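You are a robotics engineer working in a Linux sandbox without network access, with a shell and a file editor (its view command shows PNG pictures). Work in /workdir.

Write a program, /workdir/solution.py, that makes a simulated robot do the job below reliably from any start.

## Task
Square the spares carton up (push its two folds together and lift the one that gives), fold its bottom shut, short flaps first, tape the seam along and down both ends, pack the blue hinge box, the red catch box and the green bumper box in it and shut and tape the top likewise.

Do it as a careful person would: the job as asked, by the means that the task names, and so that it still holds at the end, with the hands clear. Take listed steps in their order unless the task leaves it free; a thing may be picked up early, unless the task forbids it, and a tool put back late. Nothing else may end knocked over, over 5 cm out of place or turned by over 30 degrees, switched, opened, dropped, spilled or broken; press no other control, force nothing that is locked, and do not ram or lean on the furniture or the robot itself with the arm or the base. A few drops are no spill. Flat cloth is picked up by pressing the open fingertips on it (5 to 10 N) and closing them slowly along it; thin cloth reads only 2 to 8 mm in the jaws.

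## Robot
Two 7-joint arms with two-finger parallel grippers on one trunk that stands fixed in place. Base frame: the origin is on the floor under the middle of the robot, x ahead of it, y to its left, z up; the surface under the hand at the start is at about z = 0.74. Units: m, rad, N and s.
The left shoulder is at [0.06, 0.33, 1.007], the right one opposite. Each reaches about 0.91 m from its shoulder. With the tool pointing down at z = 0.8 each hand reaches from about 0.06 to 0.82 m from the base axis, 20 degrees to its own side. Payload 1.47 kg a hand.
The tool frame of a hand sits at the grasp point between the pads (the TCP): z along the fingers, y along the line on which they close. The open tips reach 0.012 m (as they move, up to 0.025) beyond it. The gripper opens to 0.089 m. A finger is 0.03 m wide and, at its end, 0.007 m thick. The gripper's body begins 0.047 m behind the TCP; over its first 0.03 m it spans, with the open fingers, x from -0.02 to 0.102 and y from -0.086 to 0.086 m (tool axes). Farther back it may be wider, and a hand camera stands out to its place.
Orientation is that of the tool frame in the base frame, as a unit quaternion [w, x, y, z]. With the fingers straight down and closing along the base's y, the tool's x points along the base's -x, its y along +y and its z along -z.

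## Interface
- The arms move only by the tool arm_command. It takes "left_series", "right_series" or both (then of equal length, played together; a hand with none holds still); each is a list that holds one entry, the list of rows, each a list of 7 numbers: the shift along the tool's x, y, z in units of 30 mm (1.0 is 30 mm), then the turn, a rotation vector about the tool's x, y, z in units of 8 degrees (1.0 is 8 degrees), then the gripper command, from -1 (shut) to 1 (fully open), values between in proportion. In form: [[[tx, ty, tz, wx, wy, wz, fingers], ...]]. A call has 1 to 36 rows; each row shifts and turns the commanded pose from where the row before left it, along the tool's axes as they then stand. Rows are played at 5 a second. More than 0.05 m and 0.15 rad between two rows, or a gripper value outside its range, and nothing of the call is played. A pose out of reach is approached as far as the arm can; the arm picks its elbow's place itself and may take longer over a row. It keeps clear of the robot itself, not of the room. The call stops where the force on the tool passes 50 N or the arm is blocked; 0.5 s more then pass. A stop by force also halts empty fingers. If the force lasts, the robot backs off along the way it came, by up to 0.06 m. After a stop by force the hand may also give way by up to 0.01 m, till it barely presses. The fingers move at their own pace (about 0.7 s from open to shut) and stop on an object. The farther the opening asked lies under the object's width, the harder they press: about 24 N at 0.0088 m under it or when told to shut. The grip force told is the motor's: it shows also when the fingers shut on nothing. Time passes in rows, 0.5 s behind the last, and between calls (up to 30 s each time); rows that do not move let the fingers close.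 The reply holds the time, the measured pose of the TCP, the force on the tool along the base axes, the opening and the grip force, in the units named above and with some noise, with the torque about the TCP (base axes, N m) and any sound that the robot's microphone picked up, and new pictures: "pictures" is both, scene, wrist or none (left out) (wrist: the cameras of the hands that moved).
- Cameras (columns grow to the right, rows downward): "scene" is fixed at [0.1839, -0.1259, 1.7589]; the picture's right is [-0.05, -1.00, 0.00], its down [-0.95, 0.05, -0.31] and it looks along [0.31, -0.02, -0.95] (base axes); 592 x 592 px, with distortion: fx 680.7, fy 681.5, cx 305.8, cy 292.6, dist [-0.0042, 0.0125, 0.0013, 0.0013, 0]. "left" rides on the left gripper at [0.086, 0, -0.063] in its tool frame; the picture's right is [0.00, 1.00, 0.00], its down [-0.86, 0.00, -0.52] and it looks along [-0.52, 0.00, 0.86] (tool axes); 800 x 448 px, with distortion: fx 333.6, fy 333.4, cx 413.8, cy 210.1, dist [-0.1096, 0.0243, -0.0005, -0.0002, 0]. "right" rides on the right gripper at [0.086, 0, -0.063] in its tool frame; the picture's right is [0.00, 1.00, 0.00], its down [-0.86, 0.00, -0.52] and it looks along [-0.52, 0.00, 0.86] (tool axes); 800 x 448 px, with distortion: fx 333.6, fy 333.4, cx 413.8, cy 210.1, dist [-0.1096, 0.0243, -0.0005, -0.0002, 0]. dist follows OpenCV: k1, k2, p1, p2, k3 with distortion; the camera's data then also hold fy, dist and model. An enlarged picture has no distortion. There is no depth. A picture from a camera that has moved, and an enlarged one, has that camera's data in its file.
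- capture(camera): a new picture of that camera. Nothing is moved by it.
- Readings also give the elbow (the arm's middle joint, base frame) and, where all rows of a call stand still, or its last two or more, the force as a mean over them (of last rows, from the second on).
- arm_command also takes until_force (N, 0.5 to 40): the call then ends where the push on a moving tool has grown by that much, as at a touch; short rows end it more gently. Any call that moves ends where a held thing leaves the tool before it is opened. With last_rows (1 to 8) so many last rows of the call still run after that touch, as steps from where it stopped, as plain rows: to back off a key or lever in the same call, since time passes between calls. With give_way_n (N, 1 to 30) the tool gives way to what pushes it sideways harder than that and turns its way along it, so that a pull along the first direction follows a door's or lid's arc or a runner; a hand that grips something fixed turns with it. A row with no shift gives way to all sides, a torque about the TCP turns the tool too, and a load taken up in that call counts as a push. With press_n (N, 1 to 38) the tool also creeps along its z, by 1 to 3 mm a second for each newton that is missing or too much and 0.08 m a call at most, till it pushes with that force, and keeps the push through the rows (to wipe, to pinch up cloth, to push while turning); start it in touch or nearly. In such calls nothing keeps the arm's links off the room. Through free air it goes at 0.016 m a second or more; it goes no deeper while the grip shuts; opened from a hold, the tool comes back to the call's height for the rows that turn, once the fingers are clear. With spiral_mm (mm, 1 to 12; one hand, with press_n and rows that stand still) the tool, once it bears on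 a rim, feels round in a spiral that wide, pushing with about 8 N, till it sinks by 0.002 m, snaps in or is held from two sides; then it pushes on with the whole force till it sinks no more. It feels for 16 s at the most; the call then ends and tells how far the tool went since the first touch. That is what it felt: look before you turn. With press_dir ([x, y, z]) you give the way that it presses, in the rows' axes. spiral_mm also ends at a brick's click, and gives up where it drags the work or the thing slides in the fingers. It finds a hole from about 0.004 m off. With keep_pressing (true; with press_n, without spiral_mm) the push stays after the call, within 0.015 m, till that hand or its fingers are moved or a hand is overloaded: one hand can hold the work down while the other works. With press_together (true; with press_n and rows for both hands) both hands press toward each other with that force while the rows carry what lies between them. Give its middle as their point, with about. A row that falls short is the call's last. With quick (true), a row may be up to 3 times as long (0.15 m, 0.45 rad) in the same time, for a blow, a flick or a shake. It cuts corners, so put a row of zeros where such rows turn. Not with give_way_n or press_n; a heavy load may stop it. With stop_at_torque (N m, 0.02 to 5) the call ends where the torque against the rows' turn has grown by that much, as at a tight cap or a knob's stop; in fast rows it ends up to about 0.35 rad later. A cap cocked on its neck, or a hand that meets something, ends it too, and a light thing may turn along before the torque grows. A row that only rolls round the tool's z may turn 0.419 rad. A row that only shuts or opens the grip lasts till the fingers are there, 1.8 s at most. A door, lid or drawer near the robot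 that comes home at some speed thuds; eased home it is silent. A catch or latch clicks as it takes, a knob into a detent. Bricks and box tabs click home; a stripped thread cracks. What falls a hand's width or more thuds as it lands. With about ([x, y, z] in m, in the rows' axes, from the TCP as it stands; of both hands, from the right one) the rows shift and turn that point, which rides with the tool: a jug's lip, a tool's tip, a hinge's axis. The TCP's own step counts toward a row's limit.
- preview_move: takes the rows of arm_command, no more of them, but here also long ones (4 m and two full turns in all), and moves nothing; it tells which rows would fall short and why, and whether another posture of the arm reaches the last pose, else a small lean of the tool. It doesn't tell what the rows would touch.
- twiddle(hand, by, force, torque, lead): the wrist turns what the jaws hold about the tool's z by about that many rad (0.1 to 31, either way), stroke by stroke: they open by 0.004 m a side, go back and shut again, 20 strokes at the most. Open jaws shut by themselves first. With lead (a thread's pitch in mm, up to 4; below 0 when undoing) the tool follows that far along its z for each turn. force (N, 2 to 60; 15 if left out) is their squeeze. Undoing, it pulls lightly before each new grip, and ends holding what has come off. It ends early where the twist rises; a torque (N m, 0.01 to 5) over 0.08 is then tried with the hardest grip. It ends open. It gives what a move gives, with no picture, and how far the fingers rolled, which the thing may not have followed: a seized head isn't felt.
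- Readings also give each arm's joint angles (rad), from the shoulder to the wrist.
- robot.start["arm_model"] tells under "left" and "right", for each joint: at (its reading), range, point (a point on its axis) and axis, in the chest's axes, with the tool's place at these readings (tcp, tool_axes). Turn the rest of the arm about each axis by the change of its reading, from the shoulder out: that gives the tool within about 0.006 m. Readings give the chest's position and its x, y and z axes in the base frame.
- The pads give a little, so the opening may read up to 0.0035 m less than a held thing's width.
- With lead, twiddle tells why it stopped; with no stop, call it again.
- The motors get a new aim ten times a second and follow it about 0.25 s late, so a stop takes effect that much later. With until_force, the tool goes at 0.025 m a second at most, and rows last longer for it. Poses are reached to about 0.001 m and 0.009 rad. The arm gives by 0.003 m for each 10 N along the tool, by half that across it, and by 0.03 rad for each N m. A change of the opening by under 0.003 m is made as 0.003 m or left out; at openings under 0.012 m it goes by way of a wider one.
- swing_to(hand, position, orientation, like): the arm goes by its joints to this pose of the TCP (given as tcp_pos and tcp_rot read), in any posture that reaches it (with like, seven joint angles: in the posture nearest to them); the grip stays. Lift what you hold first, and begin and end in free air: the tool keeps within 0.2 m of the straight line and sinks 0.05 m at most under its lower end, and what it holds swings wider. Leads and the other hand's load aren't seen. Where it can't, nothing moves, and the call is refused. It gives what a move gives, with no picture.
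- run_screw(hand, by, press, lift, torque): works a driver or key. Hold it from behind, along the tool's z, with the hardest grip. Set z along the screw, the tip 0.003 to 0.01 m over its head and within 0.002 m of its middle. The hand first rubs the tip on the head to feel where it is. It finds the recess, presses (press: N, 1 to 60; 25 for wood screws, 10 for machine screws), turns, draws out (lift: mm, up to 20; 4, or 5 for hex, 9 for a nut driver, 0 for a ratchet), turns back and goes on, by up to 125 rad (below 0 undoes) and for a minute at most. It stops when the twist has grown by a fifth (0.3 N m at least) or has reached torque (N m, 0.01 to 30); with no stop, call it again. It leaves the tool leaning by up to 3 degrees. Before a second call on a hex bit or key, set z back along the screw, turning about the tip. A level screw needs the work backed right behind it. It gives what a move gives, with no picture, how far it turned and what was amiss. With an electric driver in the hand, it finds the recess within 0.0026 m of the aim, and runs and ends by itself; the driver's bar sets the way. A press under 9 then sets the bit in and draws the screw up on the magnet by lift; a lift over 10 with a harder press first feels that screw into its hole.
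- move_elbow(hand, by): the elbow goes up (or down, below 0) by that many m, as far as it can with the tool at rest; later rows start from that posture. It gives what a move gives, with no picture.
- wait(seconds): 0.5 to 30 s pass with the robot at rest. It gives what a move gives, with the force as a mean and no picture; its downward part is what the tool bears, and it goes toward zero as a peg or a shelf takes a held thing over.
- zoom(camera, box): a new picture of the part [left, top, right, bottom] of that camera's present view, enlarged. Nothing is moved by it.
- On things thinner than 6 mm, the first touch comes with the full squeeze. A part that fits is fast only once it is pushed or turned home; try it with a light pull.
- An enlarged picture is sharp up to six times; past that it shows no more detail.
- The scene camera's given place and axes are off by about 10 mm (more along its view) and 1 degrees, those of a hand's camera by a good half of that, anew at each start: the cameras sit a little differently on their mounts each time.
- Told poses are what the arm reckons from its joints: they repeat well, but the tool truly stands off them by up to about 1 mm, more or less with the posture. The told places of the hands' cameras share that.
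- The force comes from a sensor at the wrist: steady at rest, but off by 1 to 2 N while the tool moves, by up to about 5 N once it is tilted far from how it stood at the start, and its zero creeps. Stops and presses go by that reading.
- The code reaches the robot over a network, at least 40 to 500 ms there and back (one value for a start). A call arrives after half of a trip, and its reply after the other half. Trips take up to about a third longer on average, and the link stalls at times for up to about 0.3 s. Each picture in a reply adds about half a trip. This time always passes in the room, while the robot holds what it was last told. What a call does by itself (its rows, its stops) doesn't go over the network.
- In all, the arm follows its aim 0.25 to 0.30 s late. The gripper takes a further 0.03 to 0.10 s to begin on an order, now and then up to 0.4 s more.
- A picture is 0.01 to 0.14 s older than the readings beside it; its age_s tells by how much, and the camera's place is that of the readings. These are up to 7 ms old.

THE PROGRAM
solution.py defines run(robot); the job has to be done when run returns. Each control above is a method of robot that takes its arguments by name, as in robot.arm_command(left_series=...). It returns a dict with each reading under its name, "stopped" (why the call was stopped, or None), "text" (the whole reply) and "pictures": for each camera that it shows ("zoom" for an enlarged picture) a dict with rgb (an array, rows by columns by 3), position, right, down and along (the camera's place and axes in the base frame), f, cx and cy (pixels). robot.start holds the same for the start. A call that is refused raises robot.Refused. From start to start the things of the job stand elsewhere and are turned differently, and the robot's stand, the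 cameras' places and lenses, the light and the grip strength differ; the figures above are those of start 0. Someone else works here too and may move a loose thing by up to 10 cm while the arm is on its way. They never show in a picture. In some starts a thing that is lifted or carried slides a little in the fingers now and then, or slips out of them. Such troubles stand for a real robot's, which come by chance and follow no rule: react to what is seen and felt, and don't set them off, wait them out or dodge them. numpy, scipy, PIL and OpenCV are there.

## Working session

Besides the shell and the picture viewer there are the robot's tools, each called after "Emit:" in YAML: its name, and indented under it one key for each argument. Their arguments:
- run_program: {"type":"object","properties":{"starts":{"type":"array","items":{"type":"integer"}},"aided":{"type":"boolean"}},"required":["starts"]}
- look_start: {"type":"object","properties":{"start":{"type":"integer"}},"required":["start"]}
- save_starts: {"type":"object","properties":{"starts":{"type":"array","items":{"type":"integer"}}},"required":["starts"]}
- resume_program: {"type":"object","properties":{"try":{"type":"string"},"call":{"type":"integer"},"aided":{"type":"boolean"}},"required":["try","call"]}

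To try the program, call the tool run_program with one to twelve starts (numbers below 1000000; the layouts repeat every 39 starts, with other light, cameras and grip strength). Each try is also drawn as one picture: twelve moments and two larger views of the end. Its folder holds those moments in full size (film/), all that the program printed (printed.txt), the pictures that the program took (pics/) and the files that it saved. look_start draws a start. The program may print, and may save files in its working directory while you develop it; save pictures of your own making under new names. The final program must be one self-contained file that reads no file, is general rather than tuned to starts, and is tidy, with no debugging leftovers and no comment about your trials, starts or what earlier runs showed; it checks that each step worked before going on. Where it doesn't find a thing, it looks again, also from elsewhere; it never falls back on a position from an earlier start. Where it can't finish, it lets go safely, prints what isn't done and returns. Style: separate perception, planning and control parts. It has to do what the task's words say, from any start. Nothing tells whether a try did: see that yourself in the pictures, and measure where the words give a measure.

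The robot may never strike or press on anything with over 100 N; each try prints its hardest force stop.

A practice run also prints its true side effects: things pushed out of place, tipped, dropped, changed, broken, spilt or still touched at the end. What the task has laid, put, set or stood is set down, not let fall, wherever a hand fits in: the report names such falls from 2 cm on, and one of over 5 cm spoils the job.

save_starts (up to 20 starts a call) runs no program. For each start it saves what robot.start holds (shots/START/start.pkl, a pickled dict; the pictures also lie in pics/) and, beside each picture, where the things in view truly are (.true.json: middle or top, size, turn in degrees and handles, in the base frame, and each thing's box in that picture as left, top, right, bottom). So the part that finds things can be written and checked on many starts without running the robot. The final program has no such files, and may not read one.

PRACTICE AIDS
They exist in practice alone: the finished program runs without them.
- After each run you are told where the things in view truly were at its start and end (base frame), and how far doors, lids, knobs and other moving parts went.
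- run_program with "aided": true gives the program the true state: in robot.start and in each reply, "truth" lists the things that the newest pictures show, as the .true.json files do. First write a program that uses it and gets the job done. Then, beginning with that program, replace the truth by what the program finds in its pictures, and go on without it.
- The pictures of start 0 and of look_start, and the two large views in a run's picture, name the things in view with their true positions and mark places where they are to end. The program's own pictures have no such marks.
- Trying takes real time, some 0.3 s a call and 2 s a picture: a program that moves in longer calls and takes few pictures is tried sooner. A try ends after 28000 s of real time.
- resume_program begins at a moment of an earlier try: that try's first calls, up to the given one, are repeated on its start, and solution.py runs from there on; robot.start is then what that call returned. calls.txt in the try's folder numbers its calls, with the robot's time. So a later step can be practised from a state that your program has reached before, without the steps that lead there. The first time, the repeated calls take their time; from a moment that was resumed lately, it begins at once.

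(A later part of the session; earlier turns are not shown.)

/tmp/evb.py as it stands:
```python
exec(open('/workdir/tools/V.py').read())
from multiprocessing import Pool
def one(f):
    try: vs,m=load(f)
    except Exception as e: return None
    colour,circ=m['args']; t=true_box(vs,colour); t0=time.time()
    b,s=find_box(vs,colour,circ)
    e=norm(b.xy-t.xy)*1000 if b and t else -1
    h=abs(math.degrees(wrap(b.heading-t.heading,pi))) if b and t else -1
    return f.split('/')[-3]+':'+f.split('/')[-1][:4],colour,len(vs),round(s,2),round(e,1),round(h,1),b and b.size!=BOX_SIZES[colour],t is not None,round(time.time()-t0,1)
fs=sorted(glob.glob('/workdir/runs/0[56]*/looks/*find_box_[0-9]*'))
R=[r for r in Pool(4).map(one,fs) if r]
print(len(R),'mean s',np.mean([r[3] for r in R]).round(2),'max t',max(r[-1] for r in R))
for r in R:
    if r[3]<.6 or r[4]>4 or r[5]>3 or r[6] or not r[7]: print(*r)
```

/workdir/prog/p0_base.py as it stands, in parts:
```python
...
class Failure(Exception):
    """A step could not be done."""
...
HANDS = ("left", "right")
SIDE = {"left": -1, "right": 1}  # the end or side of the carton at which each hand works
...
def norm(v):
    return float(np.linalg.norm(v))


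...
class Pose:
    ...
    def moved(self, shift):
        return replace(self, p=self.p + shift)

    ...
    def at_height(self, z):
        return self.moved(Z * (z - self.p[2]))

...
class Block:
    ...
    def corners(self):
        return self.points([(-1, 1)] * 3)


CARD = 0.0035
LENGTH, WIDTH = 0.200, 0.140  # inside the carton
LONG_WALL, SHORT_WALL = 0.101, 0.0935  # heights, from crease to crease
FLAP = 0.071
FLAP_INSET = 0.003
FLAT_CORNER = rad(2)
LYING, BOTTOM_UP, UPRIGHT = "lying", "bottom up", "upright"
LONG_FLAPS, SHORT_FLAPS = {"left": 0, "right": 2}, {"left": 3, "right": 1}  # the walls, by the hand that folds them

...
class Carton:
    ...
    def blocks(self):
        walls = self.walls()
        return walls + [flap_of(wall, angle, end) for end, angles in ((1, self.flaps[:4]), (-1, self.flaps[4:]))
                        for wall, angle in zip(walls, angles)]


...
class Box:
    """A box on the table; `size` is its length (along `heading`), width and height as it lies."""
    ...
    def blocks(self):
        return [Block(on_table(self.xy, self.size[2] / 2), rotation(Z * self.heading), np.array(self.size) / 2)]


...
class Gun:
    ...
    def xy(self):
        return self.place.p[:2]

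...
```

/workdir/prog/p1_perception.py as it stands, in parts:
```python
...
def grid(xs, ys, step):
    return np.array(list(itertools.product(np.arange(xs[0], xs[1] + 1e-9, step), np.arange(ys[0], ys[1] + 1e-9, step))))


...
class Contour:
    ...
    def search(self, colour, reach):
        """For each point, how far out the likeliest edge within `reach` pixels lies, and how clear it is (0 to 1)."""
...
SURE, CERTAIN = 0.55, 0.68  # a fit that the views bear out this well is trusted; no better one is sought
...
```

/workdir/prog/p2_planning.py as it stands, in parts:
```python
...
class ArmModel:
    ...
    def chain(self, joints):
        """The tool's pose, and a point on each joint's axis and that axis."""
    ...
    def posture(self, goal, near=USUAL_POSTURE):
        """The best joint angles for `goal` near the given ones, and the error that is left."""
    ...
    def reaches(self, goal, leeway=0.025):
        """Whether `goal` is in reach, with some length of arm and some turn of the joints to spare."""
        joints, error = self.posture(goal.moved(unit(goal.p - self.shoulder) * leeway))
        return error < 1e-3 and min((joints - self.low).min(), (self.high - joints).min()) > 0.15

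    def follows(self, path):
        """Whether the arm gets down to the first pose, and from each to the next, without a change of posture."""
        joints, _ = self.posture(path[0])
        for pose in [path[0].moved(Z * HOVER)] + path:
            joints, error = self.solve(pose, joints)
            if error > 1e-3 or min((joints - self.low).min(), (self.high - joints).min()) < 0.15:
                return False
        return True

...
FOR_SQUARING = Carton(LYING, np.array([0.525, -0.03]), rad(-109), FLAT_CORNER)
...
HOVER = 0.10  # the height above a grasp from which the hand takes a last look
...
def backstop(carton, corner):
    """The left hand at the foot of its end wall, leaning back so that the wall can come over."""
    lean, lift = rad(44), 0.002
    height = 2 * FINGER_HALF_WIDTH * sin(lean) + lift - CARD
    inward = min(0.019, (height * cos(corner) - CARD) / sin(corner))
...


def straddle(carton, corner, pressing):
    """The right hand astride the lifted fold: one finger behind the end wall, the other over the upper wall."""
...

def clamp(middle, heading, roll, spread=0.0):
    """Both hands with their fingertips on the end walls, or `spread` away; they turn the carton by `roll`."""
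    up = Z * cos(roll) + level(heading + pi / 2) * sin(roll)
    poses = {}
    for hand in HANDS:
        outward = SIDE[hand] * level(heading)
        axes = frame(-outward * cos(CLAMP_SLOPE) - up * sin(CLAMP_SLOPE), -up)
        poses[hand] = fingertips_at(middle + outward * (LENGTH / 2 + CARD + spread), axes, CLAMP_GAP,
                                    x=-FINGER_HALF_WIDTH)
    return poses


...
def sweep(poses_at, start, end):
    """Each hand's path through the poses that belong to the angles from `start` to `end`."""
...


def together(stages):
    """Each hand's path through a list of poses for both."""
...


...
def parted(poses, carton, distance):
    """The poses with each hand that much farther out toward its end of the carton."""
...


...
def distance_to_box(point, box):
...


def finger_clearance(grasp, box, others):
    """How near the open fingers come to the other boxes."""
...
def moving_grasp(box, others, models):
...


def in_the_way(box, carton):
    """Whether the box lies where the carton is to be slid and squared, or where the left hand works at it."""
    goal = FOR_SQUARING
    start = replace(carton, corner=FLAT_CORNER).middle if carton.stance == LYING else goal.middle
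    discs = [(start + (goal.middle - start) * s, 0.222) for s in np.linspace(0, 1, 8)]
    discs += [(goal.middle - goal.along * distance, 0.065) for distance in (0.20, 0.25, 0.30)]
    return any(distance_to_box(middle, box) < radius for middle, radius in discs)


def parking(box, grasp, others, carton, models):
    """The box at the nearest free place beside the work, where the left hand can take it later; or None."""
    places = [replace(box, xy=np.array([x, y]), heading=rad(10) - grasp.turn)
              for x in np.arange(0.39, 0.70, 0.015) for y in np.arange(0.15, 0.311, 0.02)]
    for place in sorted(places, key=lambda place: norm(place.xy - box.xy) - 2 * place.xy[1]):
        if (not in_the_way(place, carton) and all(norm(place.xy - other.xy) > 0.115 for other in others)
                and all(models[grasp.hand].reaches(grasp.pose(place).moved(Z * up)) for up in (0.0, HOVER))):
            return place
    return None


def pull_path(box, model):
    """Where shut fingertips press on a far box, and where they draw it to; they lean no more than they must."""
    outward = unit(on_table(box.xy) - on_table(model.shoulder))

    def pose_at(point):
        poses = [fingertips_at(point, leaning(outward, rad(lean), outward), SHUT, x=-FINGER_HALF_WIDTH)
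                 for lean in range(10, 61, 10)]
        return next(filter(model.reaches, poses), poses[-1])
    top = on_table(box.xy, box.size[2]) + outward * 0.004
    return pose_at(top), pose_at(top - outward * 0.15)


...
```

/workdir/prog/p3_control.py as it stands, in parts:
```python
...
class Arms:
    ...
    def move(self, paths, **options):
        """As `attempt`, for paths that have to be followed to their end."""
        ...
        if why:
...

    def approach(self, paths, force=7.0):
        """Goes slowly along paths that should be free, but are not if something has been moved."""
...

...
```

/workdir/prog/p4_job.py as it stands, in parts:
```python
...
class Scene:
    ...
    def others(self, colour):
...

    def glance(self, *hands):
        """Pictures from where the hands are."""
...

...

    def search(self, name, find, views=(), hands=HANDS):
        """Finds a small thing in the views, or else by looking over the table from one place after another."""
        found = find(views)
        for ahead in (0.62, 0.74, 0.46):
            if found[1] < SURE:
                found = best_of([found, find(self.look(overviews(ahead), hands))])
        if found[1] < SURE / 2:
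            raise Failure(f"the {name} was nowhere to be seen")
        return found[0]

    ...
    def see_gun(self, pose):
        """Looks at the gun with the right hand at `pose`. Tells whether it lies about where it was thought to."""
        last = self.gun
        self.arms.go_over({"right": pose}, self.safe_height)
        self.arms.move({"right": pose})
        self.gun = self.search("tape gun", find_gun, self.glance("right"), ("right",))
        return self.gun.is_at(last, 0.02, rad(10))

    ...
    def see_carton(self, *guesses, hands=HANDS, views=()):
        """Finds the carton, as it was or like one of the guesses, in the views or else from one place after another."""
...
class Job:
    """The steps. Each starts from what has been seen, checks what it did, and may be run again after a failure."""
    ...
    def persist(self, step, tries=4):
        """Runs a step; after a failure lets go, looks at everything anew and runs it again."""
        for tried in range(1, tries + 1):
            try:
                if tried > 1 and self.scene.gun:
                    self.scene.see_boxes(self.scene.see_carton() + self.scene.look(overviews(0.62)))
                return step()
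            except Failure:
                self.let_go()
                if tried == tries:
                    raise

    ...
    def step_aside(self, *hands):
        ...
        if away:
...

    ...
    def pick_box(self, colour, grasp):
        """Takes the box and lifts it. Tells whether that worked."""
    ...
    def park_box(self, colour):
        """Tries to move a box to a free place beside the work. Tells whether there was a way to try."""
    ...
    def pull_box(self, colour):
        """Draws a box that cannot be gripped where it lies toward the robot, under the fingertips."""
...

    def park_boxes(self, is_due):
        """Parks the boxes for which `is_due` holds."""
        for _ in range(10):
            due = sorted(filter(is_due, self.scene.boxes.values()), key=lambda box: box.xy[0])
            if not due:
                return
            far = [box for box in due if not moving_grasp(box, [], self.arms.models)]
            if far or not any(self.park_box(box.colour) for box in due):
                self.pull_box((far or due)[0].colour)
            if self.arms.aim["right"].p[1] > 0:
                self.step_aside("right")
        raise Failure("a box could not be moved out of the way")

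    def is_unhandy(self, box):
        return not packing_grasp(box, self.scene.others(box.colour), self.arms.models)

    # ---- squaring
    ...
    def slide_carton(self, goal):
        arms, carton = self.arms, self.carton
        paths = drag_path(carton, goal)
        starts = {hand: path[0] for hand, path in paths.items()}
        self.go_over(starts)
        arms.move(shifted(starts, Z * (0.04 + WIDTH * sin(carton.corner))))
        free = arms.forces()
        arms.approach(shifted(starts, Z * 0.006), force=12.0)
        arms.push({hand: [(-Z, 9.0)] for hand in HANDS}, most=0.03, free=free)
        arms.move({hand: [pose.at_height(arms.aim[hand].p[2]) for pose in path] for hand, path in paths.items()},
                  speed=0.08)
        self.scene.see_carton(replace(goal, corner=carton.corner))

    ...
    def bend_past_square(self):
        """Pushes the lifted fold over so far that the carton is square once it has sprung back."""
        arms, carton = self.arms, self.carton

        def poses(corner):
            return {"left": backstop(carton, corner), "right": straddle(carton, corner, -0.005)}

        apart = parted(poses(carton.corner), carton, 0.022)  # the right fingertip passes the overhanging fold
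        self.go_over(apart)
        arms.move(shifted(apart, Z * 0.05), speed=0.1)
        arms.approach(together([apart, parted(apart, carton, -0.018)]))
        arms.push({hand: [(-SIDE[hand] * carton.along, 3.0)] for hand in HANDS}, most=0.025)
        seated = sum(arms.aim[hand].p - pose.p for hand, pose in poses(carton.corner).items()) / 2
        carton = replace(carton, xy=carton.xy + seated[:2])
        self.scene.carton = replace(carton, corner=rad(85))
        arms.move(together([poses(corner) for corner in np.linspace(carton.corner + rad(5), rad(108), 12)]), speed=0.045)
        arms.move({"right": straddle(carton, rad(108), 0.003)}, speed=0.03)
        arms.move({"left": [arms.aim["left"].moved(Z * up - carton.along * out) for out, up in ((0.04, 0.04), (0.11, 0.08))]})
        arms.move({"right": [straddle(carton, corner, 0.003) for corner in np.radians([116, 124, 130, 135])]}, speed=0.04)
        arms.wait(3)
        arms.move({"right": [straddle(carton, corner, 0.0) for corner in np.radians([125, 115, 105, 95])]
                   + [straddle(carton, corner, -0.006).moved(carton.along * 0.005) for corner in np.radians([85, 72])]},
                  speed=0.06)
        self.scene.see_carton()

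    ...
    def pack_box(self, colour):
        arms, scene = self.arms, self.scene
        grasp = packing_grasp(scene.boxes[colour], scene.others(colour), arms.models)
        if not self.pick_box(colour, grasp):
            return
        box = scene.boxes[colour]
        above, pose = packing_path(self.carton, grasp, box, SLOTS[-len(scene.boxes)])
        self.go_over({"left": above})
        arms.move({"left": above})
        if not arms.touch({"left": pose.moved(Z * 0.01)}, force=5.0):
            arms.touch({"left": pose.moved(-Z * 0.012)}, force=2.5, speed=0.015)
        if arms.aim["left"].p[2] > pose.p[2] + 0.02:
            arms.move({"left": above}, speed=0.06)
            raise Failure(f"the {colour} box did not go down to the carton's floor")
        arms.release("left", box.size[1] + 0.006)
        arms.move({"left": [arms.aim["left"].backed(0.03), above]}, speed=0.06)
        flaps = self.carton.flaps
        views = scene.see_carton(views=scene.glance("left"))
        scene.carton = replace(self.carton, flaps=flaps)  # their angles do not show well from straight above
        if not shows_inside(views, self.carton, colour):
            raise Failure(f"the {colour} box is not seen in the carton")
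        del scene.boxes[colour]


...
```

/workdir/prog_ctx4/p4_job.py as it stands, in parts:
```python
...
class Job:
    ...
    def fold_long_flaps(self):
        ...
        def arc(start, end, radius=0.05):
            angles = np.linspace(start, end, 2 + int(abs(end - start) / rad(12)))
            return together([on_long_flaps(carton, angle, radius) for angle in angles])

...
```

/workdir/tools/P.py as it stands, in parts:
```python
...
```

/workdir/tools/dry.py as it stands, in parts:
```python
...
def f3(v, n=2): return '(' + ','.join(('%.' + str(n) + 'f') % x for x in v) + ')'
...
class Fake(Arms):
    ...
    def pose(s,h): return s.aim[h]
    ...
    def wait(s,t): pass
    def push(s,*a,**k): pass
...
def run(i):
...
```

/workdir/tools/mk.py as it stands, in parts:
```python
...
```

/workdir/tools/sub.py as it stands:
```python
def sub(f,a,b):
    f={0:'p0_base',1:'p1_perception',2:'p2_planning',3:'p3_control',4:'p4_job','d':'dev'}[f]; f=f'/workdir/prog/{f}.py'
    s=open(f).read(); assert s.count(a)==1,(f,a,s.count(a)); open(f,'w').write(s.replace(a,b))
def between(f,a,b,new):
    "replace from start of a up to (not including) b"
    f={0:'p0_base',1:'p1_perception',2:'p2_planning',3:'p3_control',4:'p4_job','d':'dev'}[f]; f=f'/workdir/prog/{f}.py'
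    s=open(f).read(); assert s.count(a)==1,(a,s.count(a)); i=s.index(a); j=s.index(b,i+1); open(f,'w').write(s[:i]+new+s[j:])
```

```bash
cd /workdir; sed -i "s/    colour,circ=m\['args'\];/    if len(m['args'])!=2: return None\n    colour,circ=m['args'];/; s/Pool(4)/Pool(2)/" /tmp/evb.py; export OMP_NUM_THREADS=1; time python3 /tmp/evb.py; cp /tmp/evb.py tools/evb.py
```

```text
30 mean s 0.85 max t 3.0
065_start97:0224 blue 4 0.91 5.0 0.4 False True 1.0
real	0m27.669s
user	0m50.264s
sys	0m0.926s
```

```bash
cd /workdir; export OMP_NUM_THREADS=1; sed 's/b,s=find_box(vs,colour,circ)/b,s=find_box(vs,colour,list(circ)+[(t.xy,.07)])/; s/if r\[3\]<.6.*: print/if r[3]>.1: print/' tools/evb.py > /tmp/evb2.py; python3 /tmp/evb2.py
python3 - <<'EOF'
exec(open('/workdir/tools/sub.py').read())
# bending poses
sub(4,'''        arms, carton = self.arms, self.carton

        def poses(corner):
            return {"left": backstop(carton, corner), "right": straddle(carton, corner, -0.005)}

        apart = parted(poses(carton.corner), carton, 0.022)  # the right fingertip passes the overhanging fold
''','''        arms, carton = self.arms, self.carton
        seats = on_folds(carton, carton.corner)
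        apart = parted(seats, carton, 0.022)  # the right fingertip has to pass the overhanging fold
''')
between(4,'        arms.approach(together([apart, parted(apart, carton, -0.018)]))','        self.scene.see_carton()\n\n    # ---- turning','''        arms.approach(together([apart, parted(seats, carton, 0.004)]))
        arms.push({hand: [(-SIDE[hand] * carton.along, 2.3)] for hand in HANDS}, most=0.025)
        carton = replace(carton, xy=carton.xy + sum(arms.aim[hand].p - seats[hand].p for hand in HANDS)[:2] / 2)
        self.scene.carton = replace(carton, corner=rad(85))
        arms.move(sweep(partial(on_folds, carton), carton.corner + rad(5), rad(108)), speed=0.045)
        arms.move({"left": [arms.aim["left"].moved(Z * up - carton.along * out)
                            for out, up in ((0.04, 0.04), (0.11, 0.08))]})
        arms.move({"right": [straddle(carton, corner, 0.003) for corner in np.radians([116, 124, 130, 135])]}, speed=0.04)
        arms.wait(3)
        arms.move({"right": [straddle(carton, corner, 0.0) for corner in np.radians([125, 115, 105, 95])]
                   + [straddle(carton, corner, -0.006).moved(carton.along * 0.005) for corner in np.radians([85, 72])]},
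                  speed=0.06)
''')
sub(2,'''def clamp(middle,''','''def on_folds(carton, corner):
    """Both hands as they push the lying carton over; as it gets stiffer, the right one keeps it from rearing up."""
    pressing = np.interp(corner, np.radians([35, 65]), [-0.005, 0.003])
    return {"left": backstop(carton, corner), "right": straddle(carton, corner, pressing)}


def clamp(middle,''')
sub(2,'2 + int(abs(end - start) / rad(12))','2 + int(abs(end - start) / rad(8))')
# parking
between(2,'def in_the_way(box, carton):','def parking(','''def distance_between(a, b):
    return min(distance_to_box(corner, q) for p, q in ((a, b), (b, a)) for corner in p.blocks()[0].corners())


def in_the_way(box, carton):
    """Whether the box lies where the carton is to be slid and squared, or where the left hand works at it."""
    goal = FOR_SQUARING
    start = replace(carton, corner=FLAT_CORNER).middle if carton.stance == LYING else goal.middle
    outlines = [Box("card", (start + (goal.middle - start) * s)[:2], carton.heading, FLAT_SIZE)
                for s in np.linspace(0.2, 1, 9)]
    discs = [(goal.middle, 0.222)] + [(goal.middle - goal.along * distance, 0.065) for distance in (0.20, 0.25, 0.30)]
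    return (any(distance_to_box(middle, box) < radius for middle, radius in discs)
            or any(distance_between(box, outline) < 0.02 for outline in outlines))


''')
sub(0,'FLAT_CORNER = rad(2)\n','FLAT_CORNER = rad(2)\nFLAT_SIZE = (LENGTH + WIDTH, LONG_WALL + 2 * FLAP, 2 * CARD)\n')
between(4,'    def park_boxes(self, is_due):','    def is_unhandy(','''    def park_boxes(self, is_due):
        """Parks the boxes for which `is_due` holds, as far as there is room; one that hems them in may go first."""
        scene, models = self.scene, self.arms.models
        for _ in range(10):
            due = sorted(filter(is_due, scene.boxes.values()), key=lambda box: box.xy[0])
            far = [box for box in due if not moving_grasp(box, [], models)]
            neighbours = (other for box in due if not moving_grasp(box, scene.others(box.colour), models)
                          for other in scene.others(box.colour) if distance_between(box, other) < 0.04)
            if far:
                self.pull_box(far[0].colour)
            elif not any(self.park_box(box.colour) for box in itertools.chain(due, neighbours)):
                return
            if self.arms.aim["right"].p[1] > 0:
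                self.step_aside("right")

''')
sub(4,'''        if not self.pick_box(colour, grasp):
            return
        box = scene.boxes[colour]
        above''','''        if not grasp:
            raise Failure(f"the {colour} box lies where it cannot be taken")
        if not self.pick_box(colour, grasp):
            return
        box = scene.boxes[colour]
        above''')
EOF
grep -n "def between" -A12 tools/sub.py; sed -n '/def bend_past_square/,/# ---- turning/p' prog/p4_job.py; cat tools/dry.py | head -50
```

```text
30 mean s 0.06 max t 1.4
061_start66:0012 red 6 0.35 660.9 54.9 False True 1.4
065_start78:0012 red 6 0.11 797.4 45.3 False True 0.6
065_start87:0012 red 6 0.37 797.6 22.0 False True 0.8
065_start95:0012 blue 6 0.22 372.5 0.8 False True 0.8
065_start97:0012 blue 6 0.35 313.1 55.9 False True 0.5
065_start97:0012 red 6 0.24 645.5 55.0 False True 1.3
065_start97:0224 red 4 0.17 888.7 6.9 False True 0.4
4:def between(f,a,b,new):
5-    "replace from start of a up to (not including) b"
6-    f={0:'p0_base',1:'p1_perception',2:'p2_planning',3:'p3_control',4:'p4_job','d':'dev'}[f]; f=f'/workdir/prog/{f}.py'
7-    s=open(f).read(); assert s.count(a)==1,(a,s.count(a)); i=s.index(a); j=s.index(b,i+1); open(f,'w').write(s[:i]+new+s[j:])
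    def bend_past_square(self):
        """Pushes the lifted fold over so far that the carton is square once it has sprung back."""
        arms, carton = self.arms, self.carton
        seats = on_folds(carton, carton.corner)
        apart = parted(seats, carton, 0.022)  # the right fingertip has to pass the overhanging fold
        self.go_over(apart)
        arms.move(shifted(apart, Z * 0.05), speed=0.1)
        arms.approach(together([apart, parted(seats, carton, 0.004)]))
        arms.push({hand: [(-SIDE[hand] * carton.along, 2.3)] for hand in HANDS}, most=0.025)
        carton = replace(carton, xy=carton.xy + sum(arms.aim[hand].p - seats[hand].p for hand in HANDS)[:2] / 2)
        self.scene.carton = replace(carton, corner=rad(85))
        arms.move(sweep(partial(on_folds, carton), carton.corner + rad(5), rad(108)), speed=0.045)
        arms.move({"left": [arms.aim["left"].moved(Z * up - carton.along * out)
                            for out, up in ((0.04, 0.04), (0.11, 0.08))]})
        arms.move({"right": [straddle(carton, corner, 0.003) for corner in np.radians([116, 124, 130, 135])]}, speed=0.04)
        arms.wait(3)
        arms.move({"right": [straddle(carton, corner, 0.0) for corner in np.radians([125, 115, 105, 95])]
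                   + [straddle(carton, corner, -0.006).moved(carton.along * 0.005) for corner in np.radians([85, 72])]},
                  speed=0.06)
        self.scene.see_carton()

    # ---- turning
# dry.py layouts... : kinematic dry run of squaring (parking, drag) and of taking the boxes, on true layouts
exec(open('/workdir/tools/P.py').read())
import sys
def f3(v, n=2): return '(' + ','.join(('%.' + str(n) + 'f') % x for x in v) + ')'
L=pickle.load(open('/workdir/out/layouts.pkl','rb'))
def outline(p):
    g=p.gap/2; t=tip_reach(p.gap); k=np.interp(p.gap,[0,.043,.055,.0887],[.05,.0695,.074,.086])
    P=[(x,s*(g+y),z) for s in(-1,1) for x in(-.0155,.0155) for y,z in((0,t),(.0075,t),(.0135,t-.02))]
    P+=[(x,s*k,-.05) for s in(-1,1) for x in(-.0155,.0155)]+[(x,s*.051,z) for s in(-1,0,1) for x,z in((-.02,-.047),(.028,-.047),(-.038,-.1),(.036,-.1),(-.038,-.15),(.036,-.15))]
    P+=[(x,s*.012,-b) for s in(-1,1) for x,b in((.094,.066),(.106,.086),(.086,.098),(.073,.077),(-.055,.08),(-.055,.116))]
    P+=[(.045*cos(a),.045*sin(a),-b) for a in np.arange(0,6.2,.785) for b in(.18,.24)]
    return p.p+np.array(P)@p.R.T
def dist(P,b):
    return np.linalg.norm(np.maximum(abs((P-b.middle)@b.axes)-b.half,0),axis=1).min()
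class Fake(Arms):
    def __init__(s,st,job):
        s.robot=None; s.models={h:ArmModel(type('R',(),{'start':st}).start,h) for h in HANDS}; s.readings=dict(st)
        s.aim={h:Arms.pose(s,h) for h in HANDS}; s.q={h:Arms.joints(s,h) for h in HANDS}; s.loads={}; s.job=job; s.notes={}; s.rows=0
    def pose(s,h): return s.aim[h]
    def joints(s,h): return s.q[h]
    def forces(s): return {h:np.zeros(3) for h in HANDS}
    def wait(s,t): pass
    def push(s,*a,**k): pass
    def touch(s,paths,**k): s.move(paths); return False
    def set_down(s,h,pose,gap): s.move({h:pose.opened(None)}); s.release(h,gap)
    def grip(s,h,w): s.loads[h]=w; s.aim[h]=s.aim[h].opened(w); return True
    def swing(s,h,goal):
        s.q[h],e=s.models[h].posture(goal); s.aim[h]=goal.opened(s.aim[h].gap if goal.gap is None else goal.gap); s.note('swing '+h,-1)
        if e>.002: s.note('SWING FAIL '+h,-e)
    def note(s,what,v):
        fr=[f.name for f in traceback.extract_stack() if f.name in vars(Job) or f.name in vars(Scene)]
        k=what+' '+'>'.join([f for f in fr if f not in('go_over','__init__')][-2:]); s.notes[k]=min(s.notes.get(k,9),v)
    def _play(s,paths,**o):
        n=len(next(iter(paths.values())))
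        for i in range(n):
            s.rows+=1
            for h in paths:
                p=paths[h][i]; p=p.opened(s.aim[h].gap if p.gap is None else p.gap)
                q,e=s.models[h].solve(p,s.q[h],6)
                if e>.002: q,e=s.models[h].solve(p,q,30)
                s.q[h]=q; s.aim[h]=p
                if e>.003:
                    s.note('REACH '+h,-e)
                    if e>.02 or i==n-1:
                        s.aim[h]=s.models[h].chain(q)[0].opened(p.gap); return TOO_FAR
            O={h:outline(s.aim[h]) for h in HANDS}
            d=np.linalg.norm(O['left'][:,None]-O['right'][None],axis=2).min()
            if d<.04: s.note('hands',d)
            for h in paths:
                for b in s.job.scene.boxes.values():
```

```bash
cd /workdir; export OMP_NUM_THREADS=1; python3 - <<'EOF'
exec(open('/workdir/tools/sub.py').read())
sub(4,'def search(self, name, find, views=(), hands=HANDS):','def search(self, name, find, views=(), hands=HANDS, least=0.42):')
sub(4,'if found[1] < SURE / 2:','if found[1] < least:')
sub(4,'self.search("tape gun", find_gun, self.glance("right"), ("right",))','self.search("tape gun", find_gun, self.glance("right"), ("right",), least=0.25)')
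EOF
sed -n 50,100p tools/dry.py; (timeout 550 python3 tools/dry.py $(seq 0 2 38) > /tmp/d0.txt 2>&1 &  timeout 550 python3 tools/dry.py $(seq 1 2 38) > /tmp/d1.txt 2>&1; wait); cat /tmp/d0.txt /tmp/d1.txt | cut -c1-230 | head -90
```

```text
                for b in s.job.scene.boxes.values():
                    if b.colour!=s.job.target or h!=s.job.hand:
                        d=dist(O[h],b.blocks()[0])
                        if d<.008: s.note(f'box {b.colour} {h}',d)
                if O[h][:,2].min()<TABLE-.002: s.note('table '+h,O[h][:,2].min()-TABLE)
                if s.job.leaf is not None:
                    P=(O[h]-s.job.leaf[0])@rotation(Z*s.job.leaf[1]); 
                    d=np.maximum(np.maximum(abs(P[:,0])-.21,P[:,2]-.133),(-P[:,1]-.0965+(P[:,2]+.133)*.364)*.94).min()
                    if d<.02: s.note('leaflet '+h,d)
        return None
import traceback
def run(i):
    l=L[i]; T=l['T']; job=Job.__new__(Job); job.arms=a=Fake(start(i),job); job.scene=sc=Scene(a); job.gun_home=None; job.taken_from={}; job.slots=list(SLOTS)
    job.target=job.hand=None; job.leaf=(np.array(T['leaflet']['centre']),rad(T['leaflet']['yaw'])) if 'leaflet' in T else None
    sc.boxes={c:Box(c,np.array(t['centre'][:2]),rad(t['yaw']),BOX_SIZES[c]) for c in BOX_SIZES for k,t in T.items() if k.startswith(c) and 'box' in k}
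    c=Carton(LYING,np.array(l['xy']),wrap(rad(l['yaw'])+2)-2,FLAT_CORNER); out=[]
    sc.glance=lambda *h:[None]*len(h)
    for h,p in overviews(.62).items(): a.swing(h,p)
    sc.look(looks_at(c.middle)); sc.look(looks_at(c.middle,rad(35),.2,.24)); sc.carton=c
    sc.see_box=lambda c,h:True
    def see_carton(*g,**k):
        sc.carton=g[0] if g else sc.carton; sc.look(looks_at(sc.carton.middle))
    sc.see_carton=see_carton
    globals()['find_box_again']=lambda *a:(None,1)
    pick=job.pick_box
    def pick_box(c,g): job.target,job.hand=c,g.hand; out.append(f'{c[0]}:{g.hand[0]}{math.degrees(g.lean):.0f}'); return pick(c,g)
    job.pick_box=pick_box
    pull=job.pull_box
    def pull_box(c):
        out.append('PULL '+c); job.target=c; job.hand=min(HANDS,key=lambda h:norm(a.models[h].shoulder[:2]-sc.boxes[c].xy)); pull(c); s,e=pull_path(sc.boxes[c],a.models[job.hand]); sc.boxes[c]=replace(sc.boxes[c],xy=sc.boxes[c].xy+(e.p-s.p)[:2])
    job.pull_box=pull_box
    slide=job.slide_carton
    def slide_carton(g): job.target=None; out.append('slide'); slide(g)
    job.slide_carton=slide_carton
    try:
        job.square_carton()
        for k in list(sc.boxes):
            g=packing_grasp(sc.boxes[k],sc.others(k),a.models)
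            if not g: out.append('NOGRASP '+k); continue
            sc.carton=replace(FOR_TAPING,stance=UPRIGHT); job.target,job.hand=k,'left'; pick(k,g); a.release('left',OPEN); del sc.boxes[k]
    except Failure as e: out.append('FAIL '+str(e))
    print(i,a.rows,*out,'|',*[f'[{k} {v*1000:.0f}]' for k,v in a.notes.items() if k.strip() not in('swing left','swing right')],flush=True)
for i in map(int,sys.argv[1:]): run(i)
0 604 b:l10 r:l10 g:l10 slide slide |
2 512 g:l10 b:l10 slide |
4 614 b:l10 r:l10 slide g:r40 |
6 589 r:l10 b:l10 slide g:l10 |
8 509 b:l10 g:l10 slide |
10 463 b:l10 slide |
12 522 g:l10 r:l10 slide |
14 585 b:l10 r:l10 slide g:l25 |
16 533 b:l10 slide g:l10 | [leaflet left pick_box>pick_box 18]
18 481 r:l10 b:l10 slide |
20 534 r:l10 slide g:l52 |
22 559 b:l10 slide g:l10 |
24 543 g:l10 r:l10 b:l10 slide |
26 519 b:l10 slide g:l25 |
28 537 b:l10 slide g:l10 |
30 527 r:l10 slide g:l10 |
32 586 g:l10 b:l10 slide r:l10 |
34 545 g:l10 b:l10 slide slide |
36 546 r:l10 b:l10 g:l10 slide |
38 644 b:l10 slide slide g:l10 r:l10 | [swing right see_carton>look -1000]
1 519 b:l10 slide g:l10 |
3 484 slide g:l25 |
5 595 g:l10 b:l10 slide r:l10 |
7 568 b:l10 slide r:r40 |
9 586 r:l10 b:l10 g:r10 slide |
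11 512 b:l10 slide r:l25 |
13 566 r:l10 b:l10 slide g:l25 |
15 486 b:l10 r:l10 slide |
17 673 b:l10 slide slide r:l25 g:r25 |
19 594 b:l10 slide slide r:l40 |
21 578 b:l10 r:l10 slide g:l10 |
23 581 b:l10 g:l10 slide r:l40 |
25 521 b:l10 slide g:l25 |
27 523 b:l10 slide r:l52 | [box blue left park_box>put_box 2]
29 757 slide slide PULL blue PULL blue b:l10 r:l52 g:r52 |
31 232 r:l10 slide g:l40 FAIL a hand could not reach | [REACH left park_box>put_box -26]
33 563 r:l10 g:l10 b:l25 slide |
35 558 b:l10 r:l10 g:l10 slide |
37 567 r:l10 b:l10 slide g:l25 |
```

```bash
cd /workdir; export OMP_NUM_THREADS=1; cat > /tmp/d.py <<'EOF'
src=open('/workdir/tools/dry.py').read().replace("for i in map(int,sys.argv[1:]): run(i)","")
exec(src)
_p=Job.put_box
def put_box(self,hand,pose):
    m=self.arms.models[hand]
    print('put',f3(pose.p),f3(pose.R[:,2]),'from q',f3(self.arms.q[hand]),'best',f3(m.posture(pose)[0]),'near',f3(m.posture(pose.at_height(.88),self.arms.q[hand])[0]))
    try: _p(self,hand,pose)
    finally: print('  end q',f3(self.arms.q[hand]),f3(self.arms.aim[hand].p), f3(m.low), f3(m.high))
Job.put_box=put_box
run(31); run(27)
EOF
python3 /tmp/d.py
```

```text
put (0.69,0.31,0.77) (0.17,0.03,-0.98) from q (0.33,0.74,0.06,1.47,-0.02,0.77,-0.14) best (0.06,0.68,-0.02,1.72,-0.04,0.57,0.25) near (0.12,0.50,-0.09,1.67,0.01,0.80,0.21)
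  end q (0.08,0.51,-0.05,1.68,-0.02,0.78,0.23) (0.69,0.31,0.87) (-3.05,-2.02,-3.05,-0.05,-3.05,-0.35,-3.05) (3.05,2.06,3.05,3.16,3.05,3.11,3.05)
put (0.56,0.31,0.77) (0.63,0.11,-0.77) from q (0.03,0.99,0.10,1.16,0.76,0.68,-1.44) best (-0.01,0.37,0.02,2.25,-2.50,0.21,2.65) near (0.02,0.07,-0.09,2.39,-1.72,0.06,1.80)
  end q (0.89,0.40,-0.81,2.61,-0.08,-0.35,0.48) (0.55,0.31,0.80) (-3.05,-2.02,-3.05,-0.05,-3.05,-0.35,-3.05) (3.05,2.06,3.05,3.16,3.05,3.11,3.05)
31 232 r:l10 slide g:l40 FAIL a hand could not reach | [REACH left put_box>put_box -26]
put (0.55,0.31,0.77) (0.17,0.03,-0.98) from q (0.40,0.36,0.06,2.05,-0.25,0.62,0.99) best (0.07,0.33,-0.03,2.31,-0.09,0.33,0.30) near (0.01,0.09,0.04,2.26,-0.07,0.63,0.28)
  end q (0.09,0.10,-0.03,2.26,-0.06,0.61,0.27) (0.55,0.31,0.87) (-3.05,-2.02,-3.05,-0.05,-3.05,-0.35,-3.05) (3.05,2.06,3.05,3.16,3.05,3.11,3.05)
put (0.68,0.31,0.77) (0.78,0.14,-0.62) from q (-0.00,1.12,0.15,1.00,1.01,0.63,-1.61) best (-0.08,0.61,0.13,1.95,-2.56,0.37,2.66) near (0.91,0.63,-0.83,1.88,2.64,0.02,-2.07)
  end q (0.91,0.65,-0.83,1.88,2.67,0.04,-2.08) (0.68,0.31,0.87) (-3.05,-2.02,-3.05,-0.05,-3.05,-0.35,-3.05) (3.05,2.06,3.05,3.16,3.05,3.11,3.05)
27 523 b:l10 slide r:l52 | [box blue left put_box>put_box 2]
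```

```bash
cd /workdir; export OMP_NUM_THREADS=1; python3 - <<'EOF'
exec(open('/workdir/tools/sub.py').read())
sub(2,'''    def follows(self, path):''','''    def reaches_easily(self, goal):
        """Whether it reaches `goal` with its wrist well bent, where a short move needs no wide turn of a joint."""
        joints, _ = self.posture(goal)
        return joints[5] > 0.3 and abs(joints[4]) < 2.0 and self.reaches(goal)

    def follows(self, path):''')
between(2,'def parking(','def pull_path(','''def parking(box, grasp, others, carton, models):
    """The box at the nearest free place beside the work, where the left hand can take it later; or None."""
    spots = [xy for xy in grid((0.39, 0.70), (0.15, 0.31), 0.016) if all(norm(xy - other.xy) > 0.115 for other in others)]
    for xy in sorted(spots, key=lambda xy: norm(xy - box.xy) - 2 * xy[1]):
        for ahead in np.radians([10, 55, 100]):
            place = replace(box, xy=xy, heading=ahead - grasp.turn)
            if (not in_the_way(place, carton) and finger_clearance(grasp, place, others) > 0.01 and all(
                    models[grasp.hand].reaches_easily(grasp.pose(place).moved(Z * up)) for up in (0.0, HOVER))):
                return place
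    return None


''')
EOF
time (timeout 550 python3 tools/dry.py $(seq 0 2 38) > /tmp/d0.txt 2>&1 &  timeout 550 python3 tools/dry.py $(seq 1 2 38) > /tmp/d1.txt 2>&1; wait); cat /tmp/d0.txt /tmp/d1.txt | cut -c1-230 | head -90
```

```text
0 608 b:l10 r:l10 g:l10 slide slide |
2 523 g:l10 b:l10 slide |
4 603 b:l10 r:l10 slide g:r40 |
6 610 r:l10 b:l10 slide g:l10 |
8 520 b:l10 g:l10 slide |
10 463 b:l10 slide |
12 522 g:l10 r:l10 slide |
14 585 b:l10 r:l10 slide g:l25 |
16 533 b:l10 slide g:l10 | [leaflet left pick_box>pick_box 18]
18 488 r:l10 b:l10 slide |
20 537 r:l10 slide g:l52 |
22 559 b:l10 slide g:l10 |
24 569 g:l10 r:l10 b:l10 slide |
26 519 b:l10 slide g:l25 |
28 532 b:l10 slide g:l10 |
30 521 r:l10 slide g:l10 |
32 595 g:l10 b:l10 slide r:l10 |
34 557 g:l10 b:l10 slide slide |
36 547 r:l10 b:l10 g:l10 slide |
38 644 b:l10 slide slide g:l10 r:l10 | [swing right see_carton>look -1000]
1 532 b:l10 slide g:l10 |
3 480 slide g:l25 |
5 601 g:l10 b:l10 slide r:l10 |
7 575 b:l10 slide r:r40 |
9 588 r:l10 b:l10 g:r10 slide |
11 515 b:l10 slide r:l25 |
13 577 r:l10 b:l10 slide g:l25 |
15 487 b:l10 r:l10 slide |
17 702 b:l10 slide slide r:l25 g:r25 |
19 584 b:l10 slide slide r:l40 |
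21 591 b:l10 r:l10 slide g:l10 |
23 578 b:l10 g:l10 slide r:l40 |
25 524 b:l10 slide g:l25 |
27 525 b:l10 slide r:l52 |
29 753 slide slide PULL blue PULL blue b:l10 r:l52 g:r52 |
31 636 r:l10 slide g:l40 b:l52 |
33 571 r:l10 g:l10 b:l25 slide |
35 556 b:l10 r:l10 g:l10 slide |
37 586 r:l10 b:l10 slide g:l25 |
real	6m40.891s
user	11m40.756s
sys	0m0.253s
```

```bash
cd /workdir; export OMP_NUM_THREADS=1; cat > /tmp/d.py <<'EOF'
src=open('/workdir/tools/dry.py').read().replace("for i in map(int,sys.argv[1:]): run(i)","")
exec(src)
import time
for nm in ('parking','moving_grasp','packing_grasp'):
    def mk(f,nm):
        def g(*a):
            t=time.process_time(); r=f(*a); dt=time.process_time()-t
            if dt>1.5 or nm=='parking': print(' ',nm,round(dt,1), (f3(r.xy),round(math.degrees(r.heading+a[1].turn))) if nm=='parking' and r else '')
            return r
        return g
    globals()[nm]=mk(globals()[nm],nm)
for i in map(int,sys.argv[1:]): run(i)
EOF
(python3 /tmp/d.py 29 0 > /tmp/d0.txt & python3 /tmp/d.py 31 17 > /tmp/d1.txt; wait); cat /tmp/d0.txt /tmp/d1.txt
```

```text
  moving_grasp 3.4 
  moving_grasp 4.6 
  moving_grasp 2.5 
  moving_grasp 2.4 
  moving_grasp 3.9 
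  moving_grasp 5.0 
  moving_grasp 3.6 
  moving_grasp 4.9 
  parking 0.7 ('(0.63,0.31)', 10)
  moving_grasp 4.1 
  moving_grasp 4.7 
  moving_grasp 5.4 
  parking 1.2 ('(0.50,0.31)', 55)
  moving_grasp 4.0 
  moving_grasp 4.3 
  parking 0.6 ('(0.69,0.21)', 10)
29 753 slide slide PULL blue PULL blue b:l10 r:l52 g:r52 |
  parking 1.2 ('(0.49,0.31)', 55)
  parking 0.7 ('(0.61,0.31)', 10)
  parking 0.9 ('(0.69,0.21)', 10)
0 608 b:l10 r:l10 g:l10 slide slide |
  parking 0.7 ('(0.69,0.31)', 10)
  moving_grasp 2.2 
  moving_grasp 2.0 
  moving_grasp 3.0 
  parking 0.9 ('(0.57,0.31)', 55)
  moving_grasp 2.3 
  moving_grasp 2.4 
  parking 1.3 ('(0.44,0.31)', 55)
31 636 r:l10 slide g:l40 b:l52 |
  parking 1.0 ('(0.61,0.31)', 10)
  moving_grasp 1.7 
  moving_grasp 2.2 
  moving_grasp 2.0 
  parking 0.7 ('(0.69,0.21)', 100)
  moving_grasp 1.9 
  moving_grasp 2.2 
  parking 0.8 ('(0.49,0.31)', 55)
17 702 b:l10 slide slide r:l25 g:r25 |
```

```bash
cd /workdir
python3 tools/mk.py -r 3
```

```text
built 2188
```

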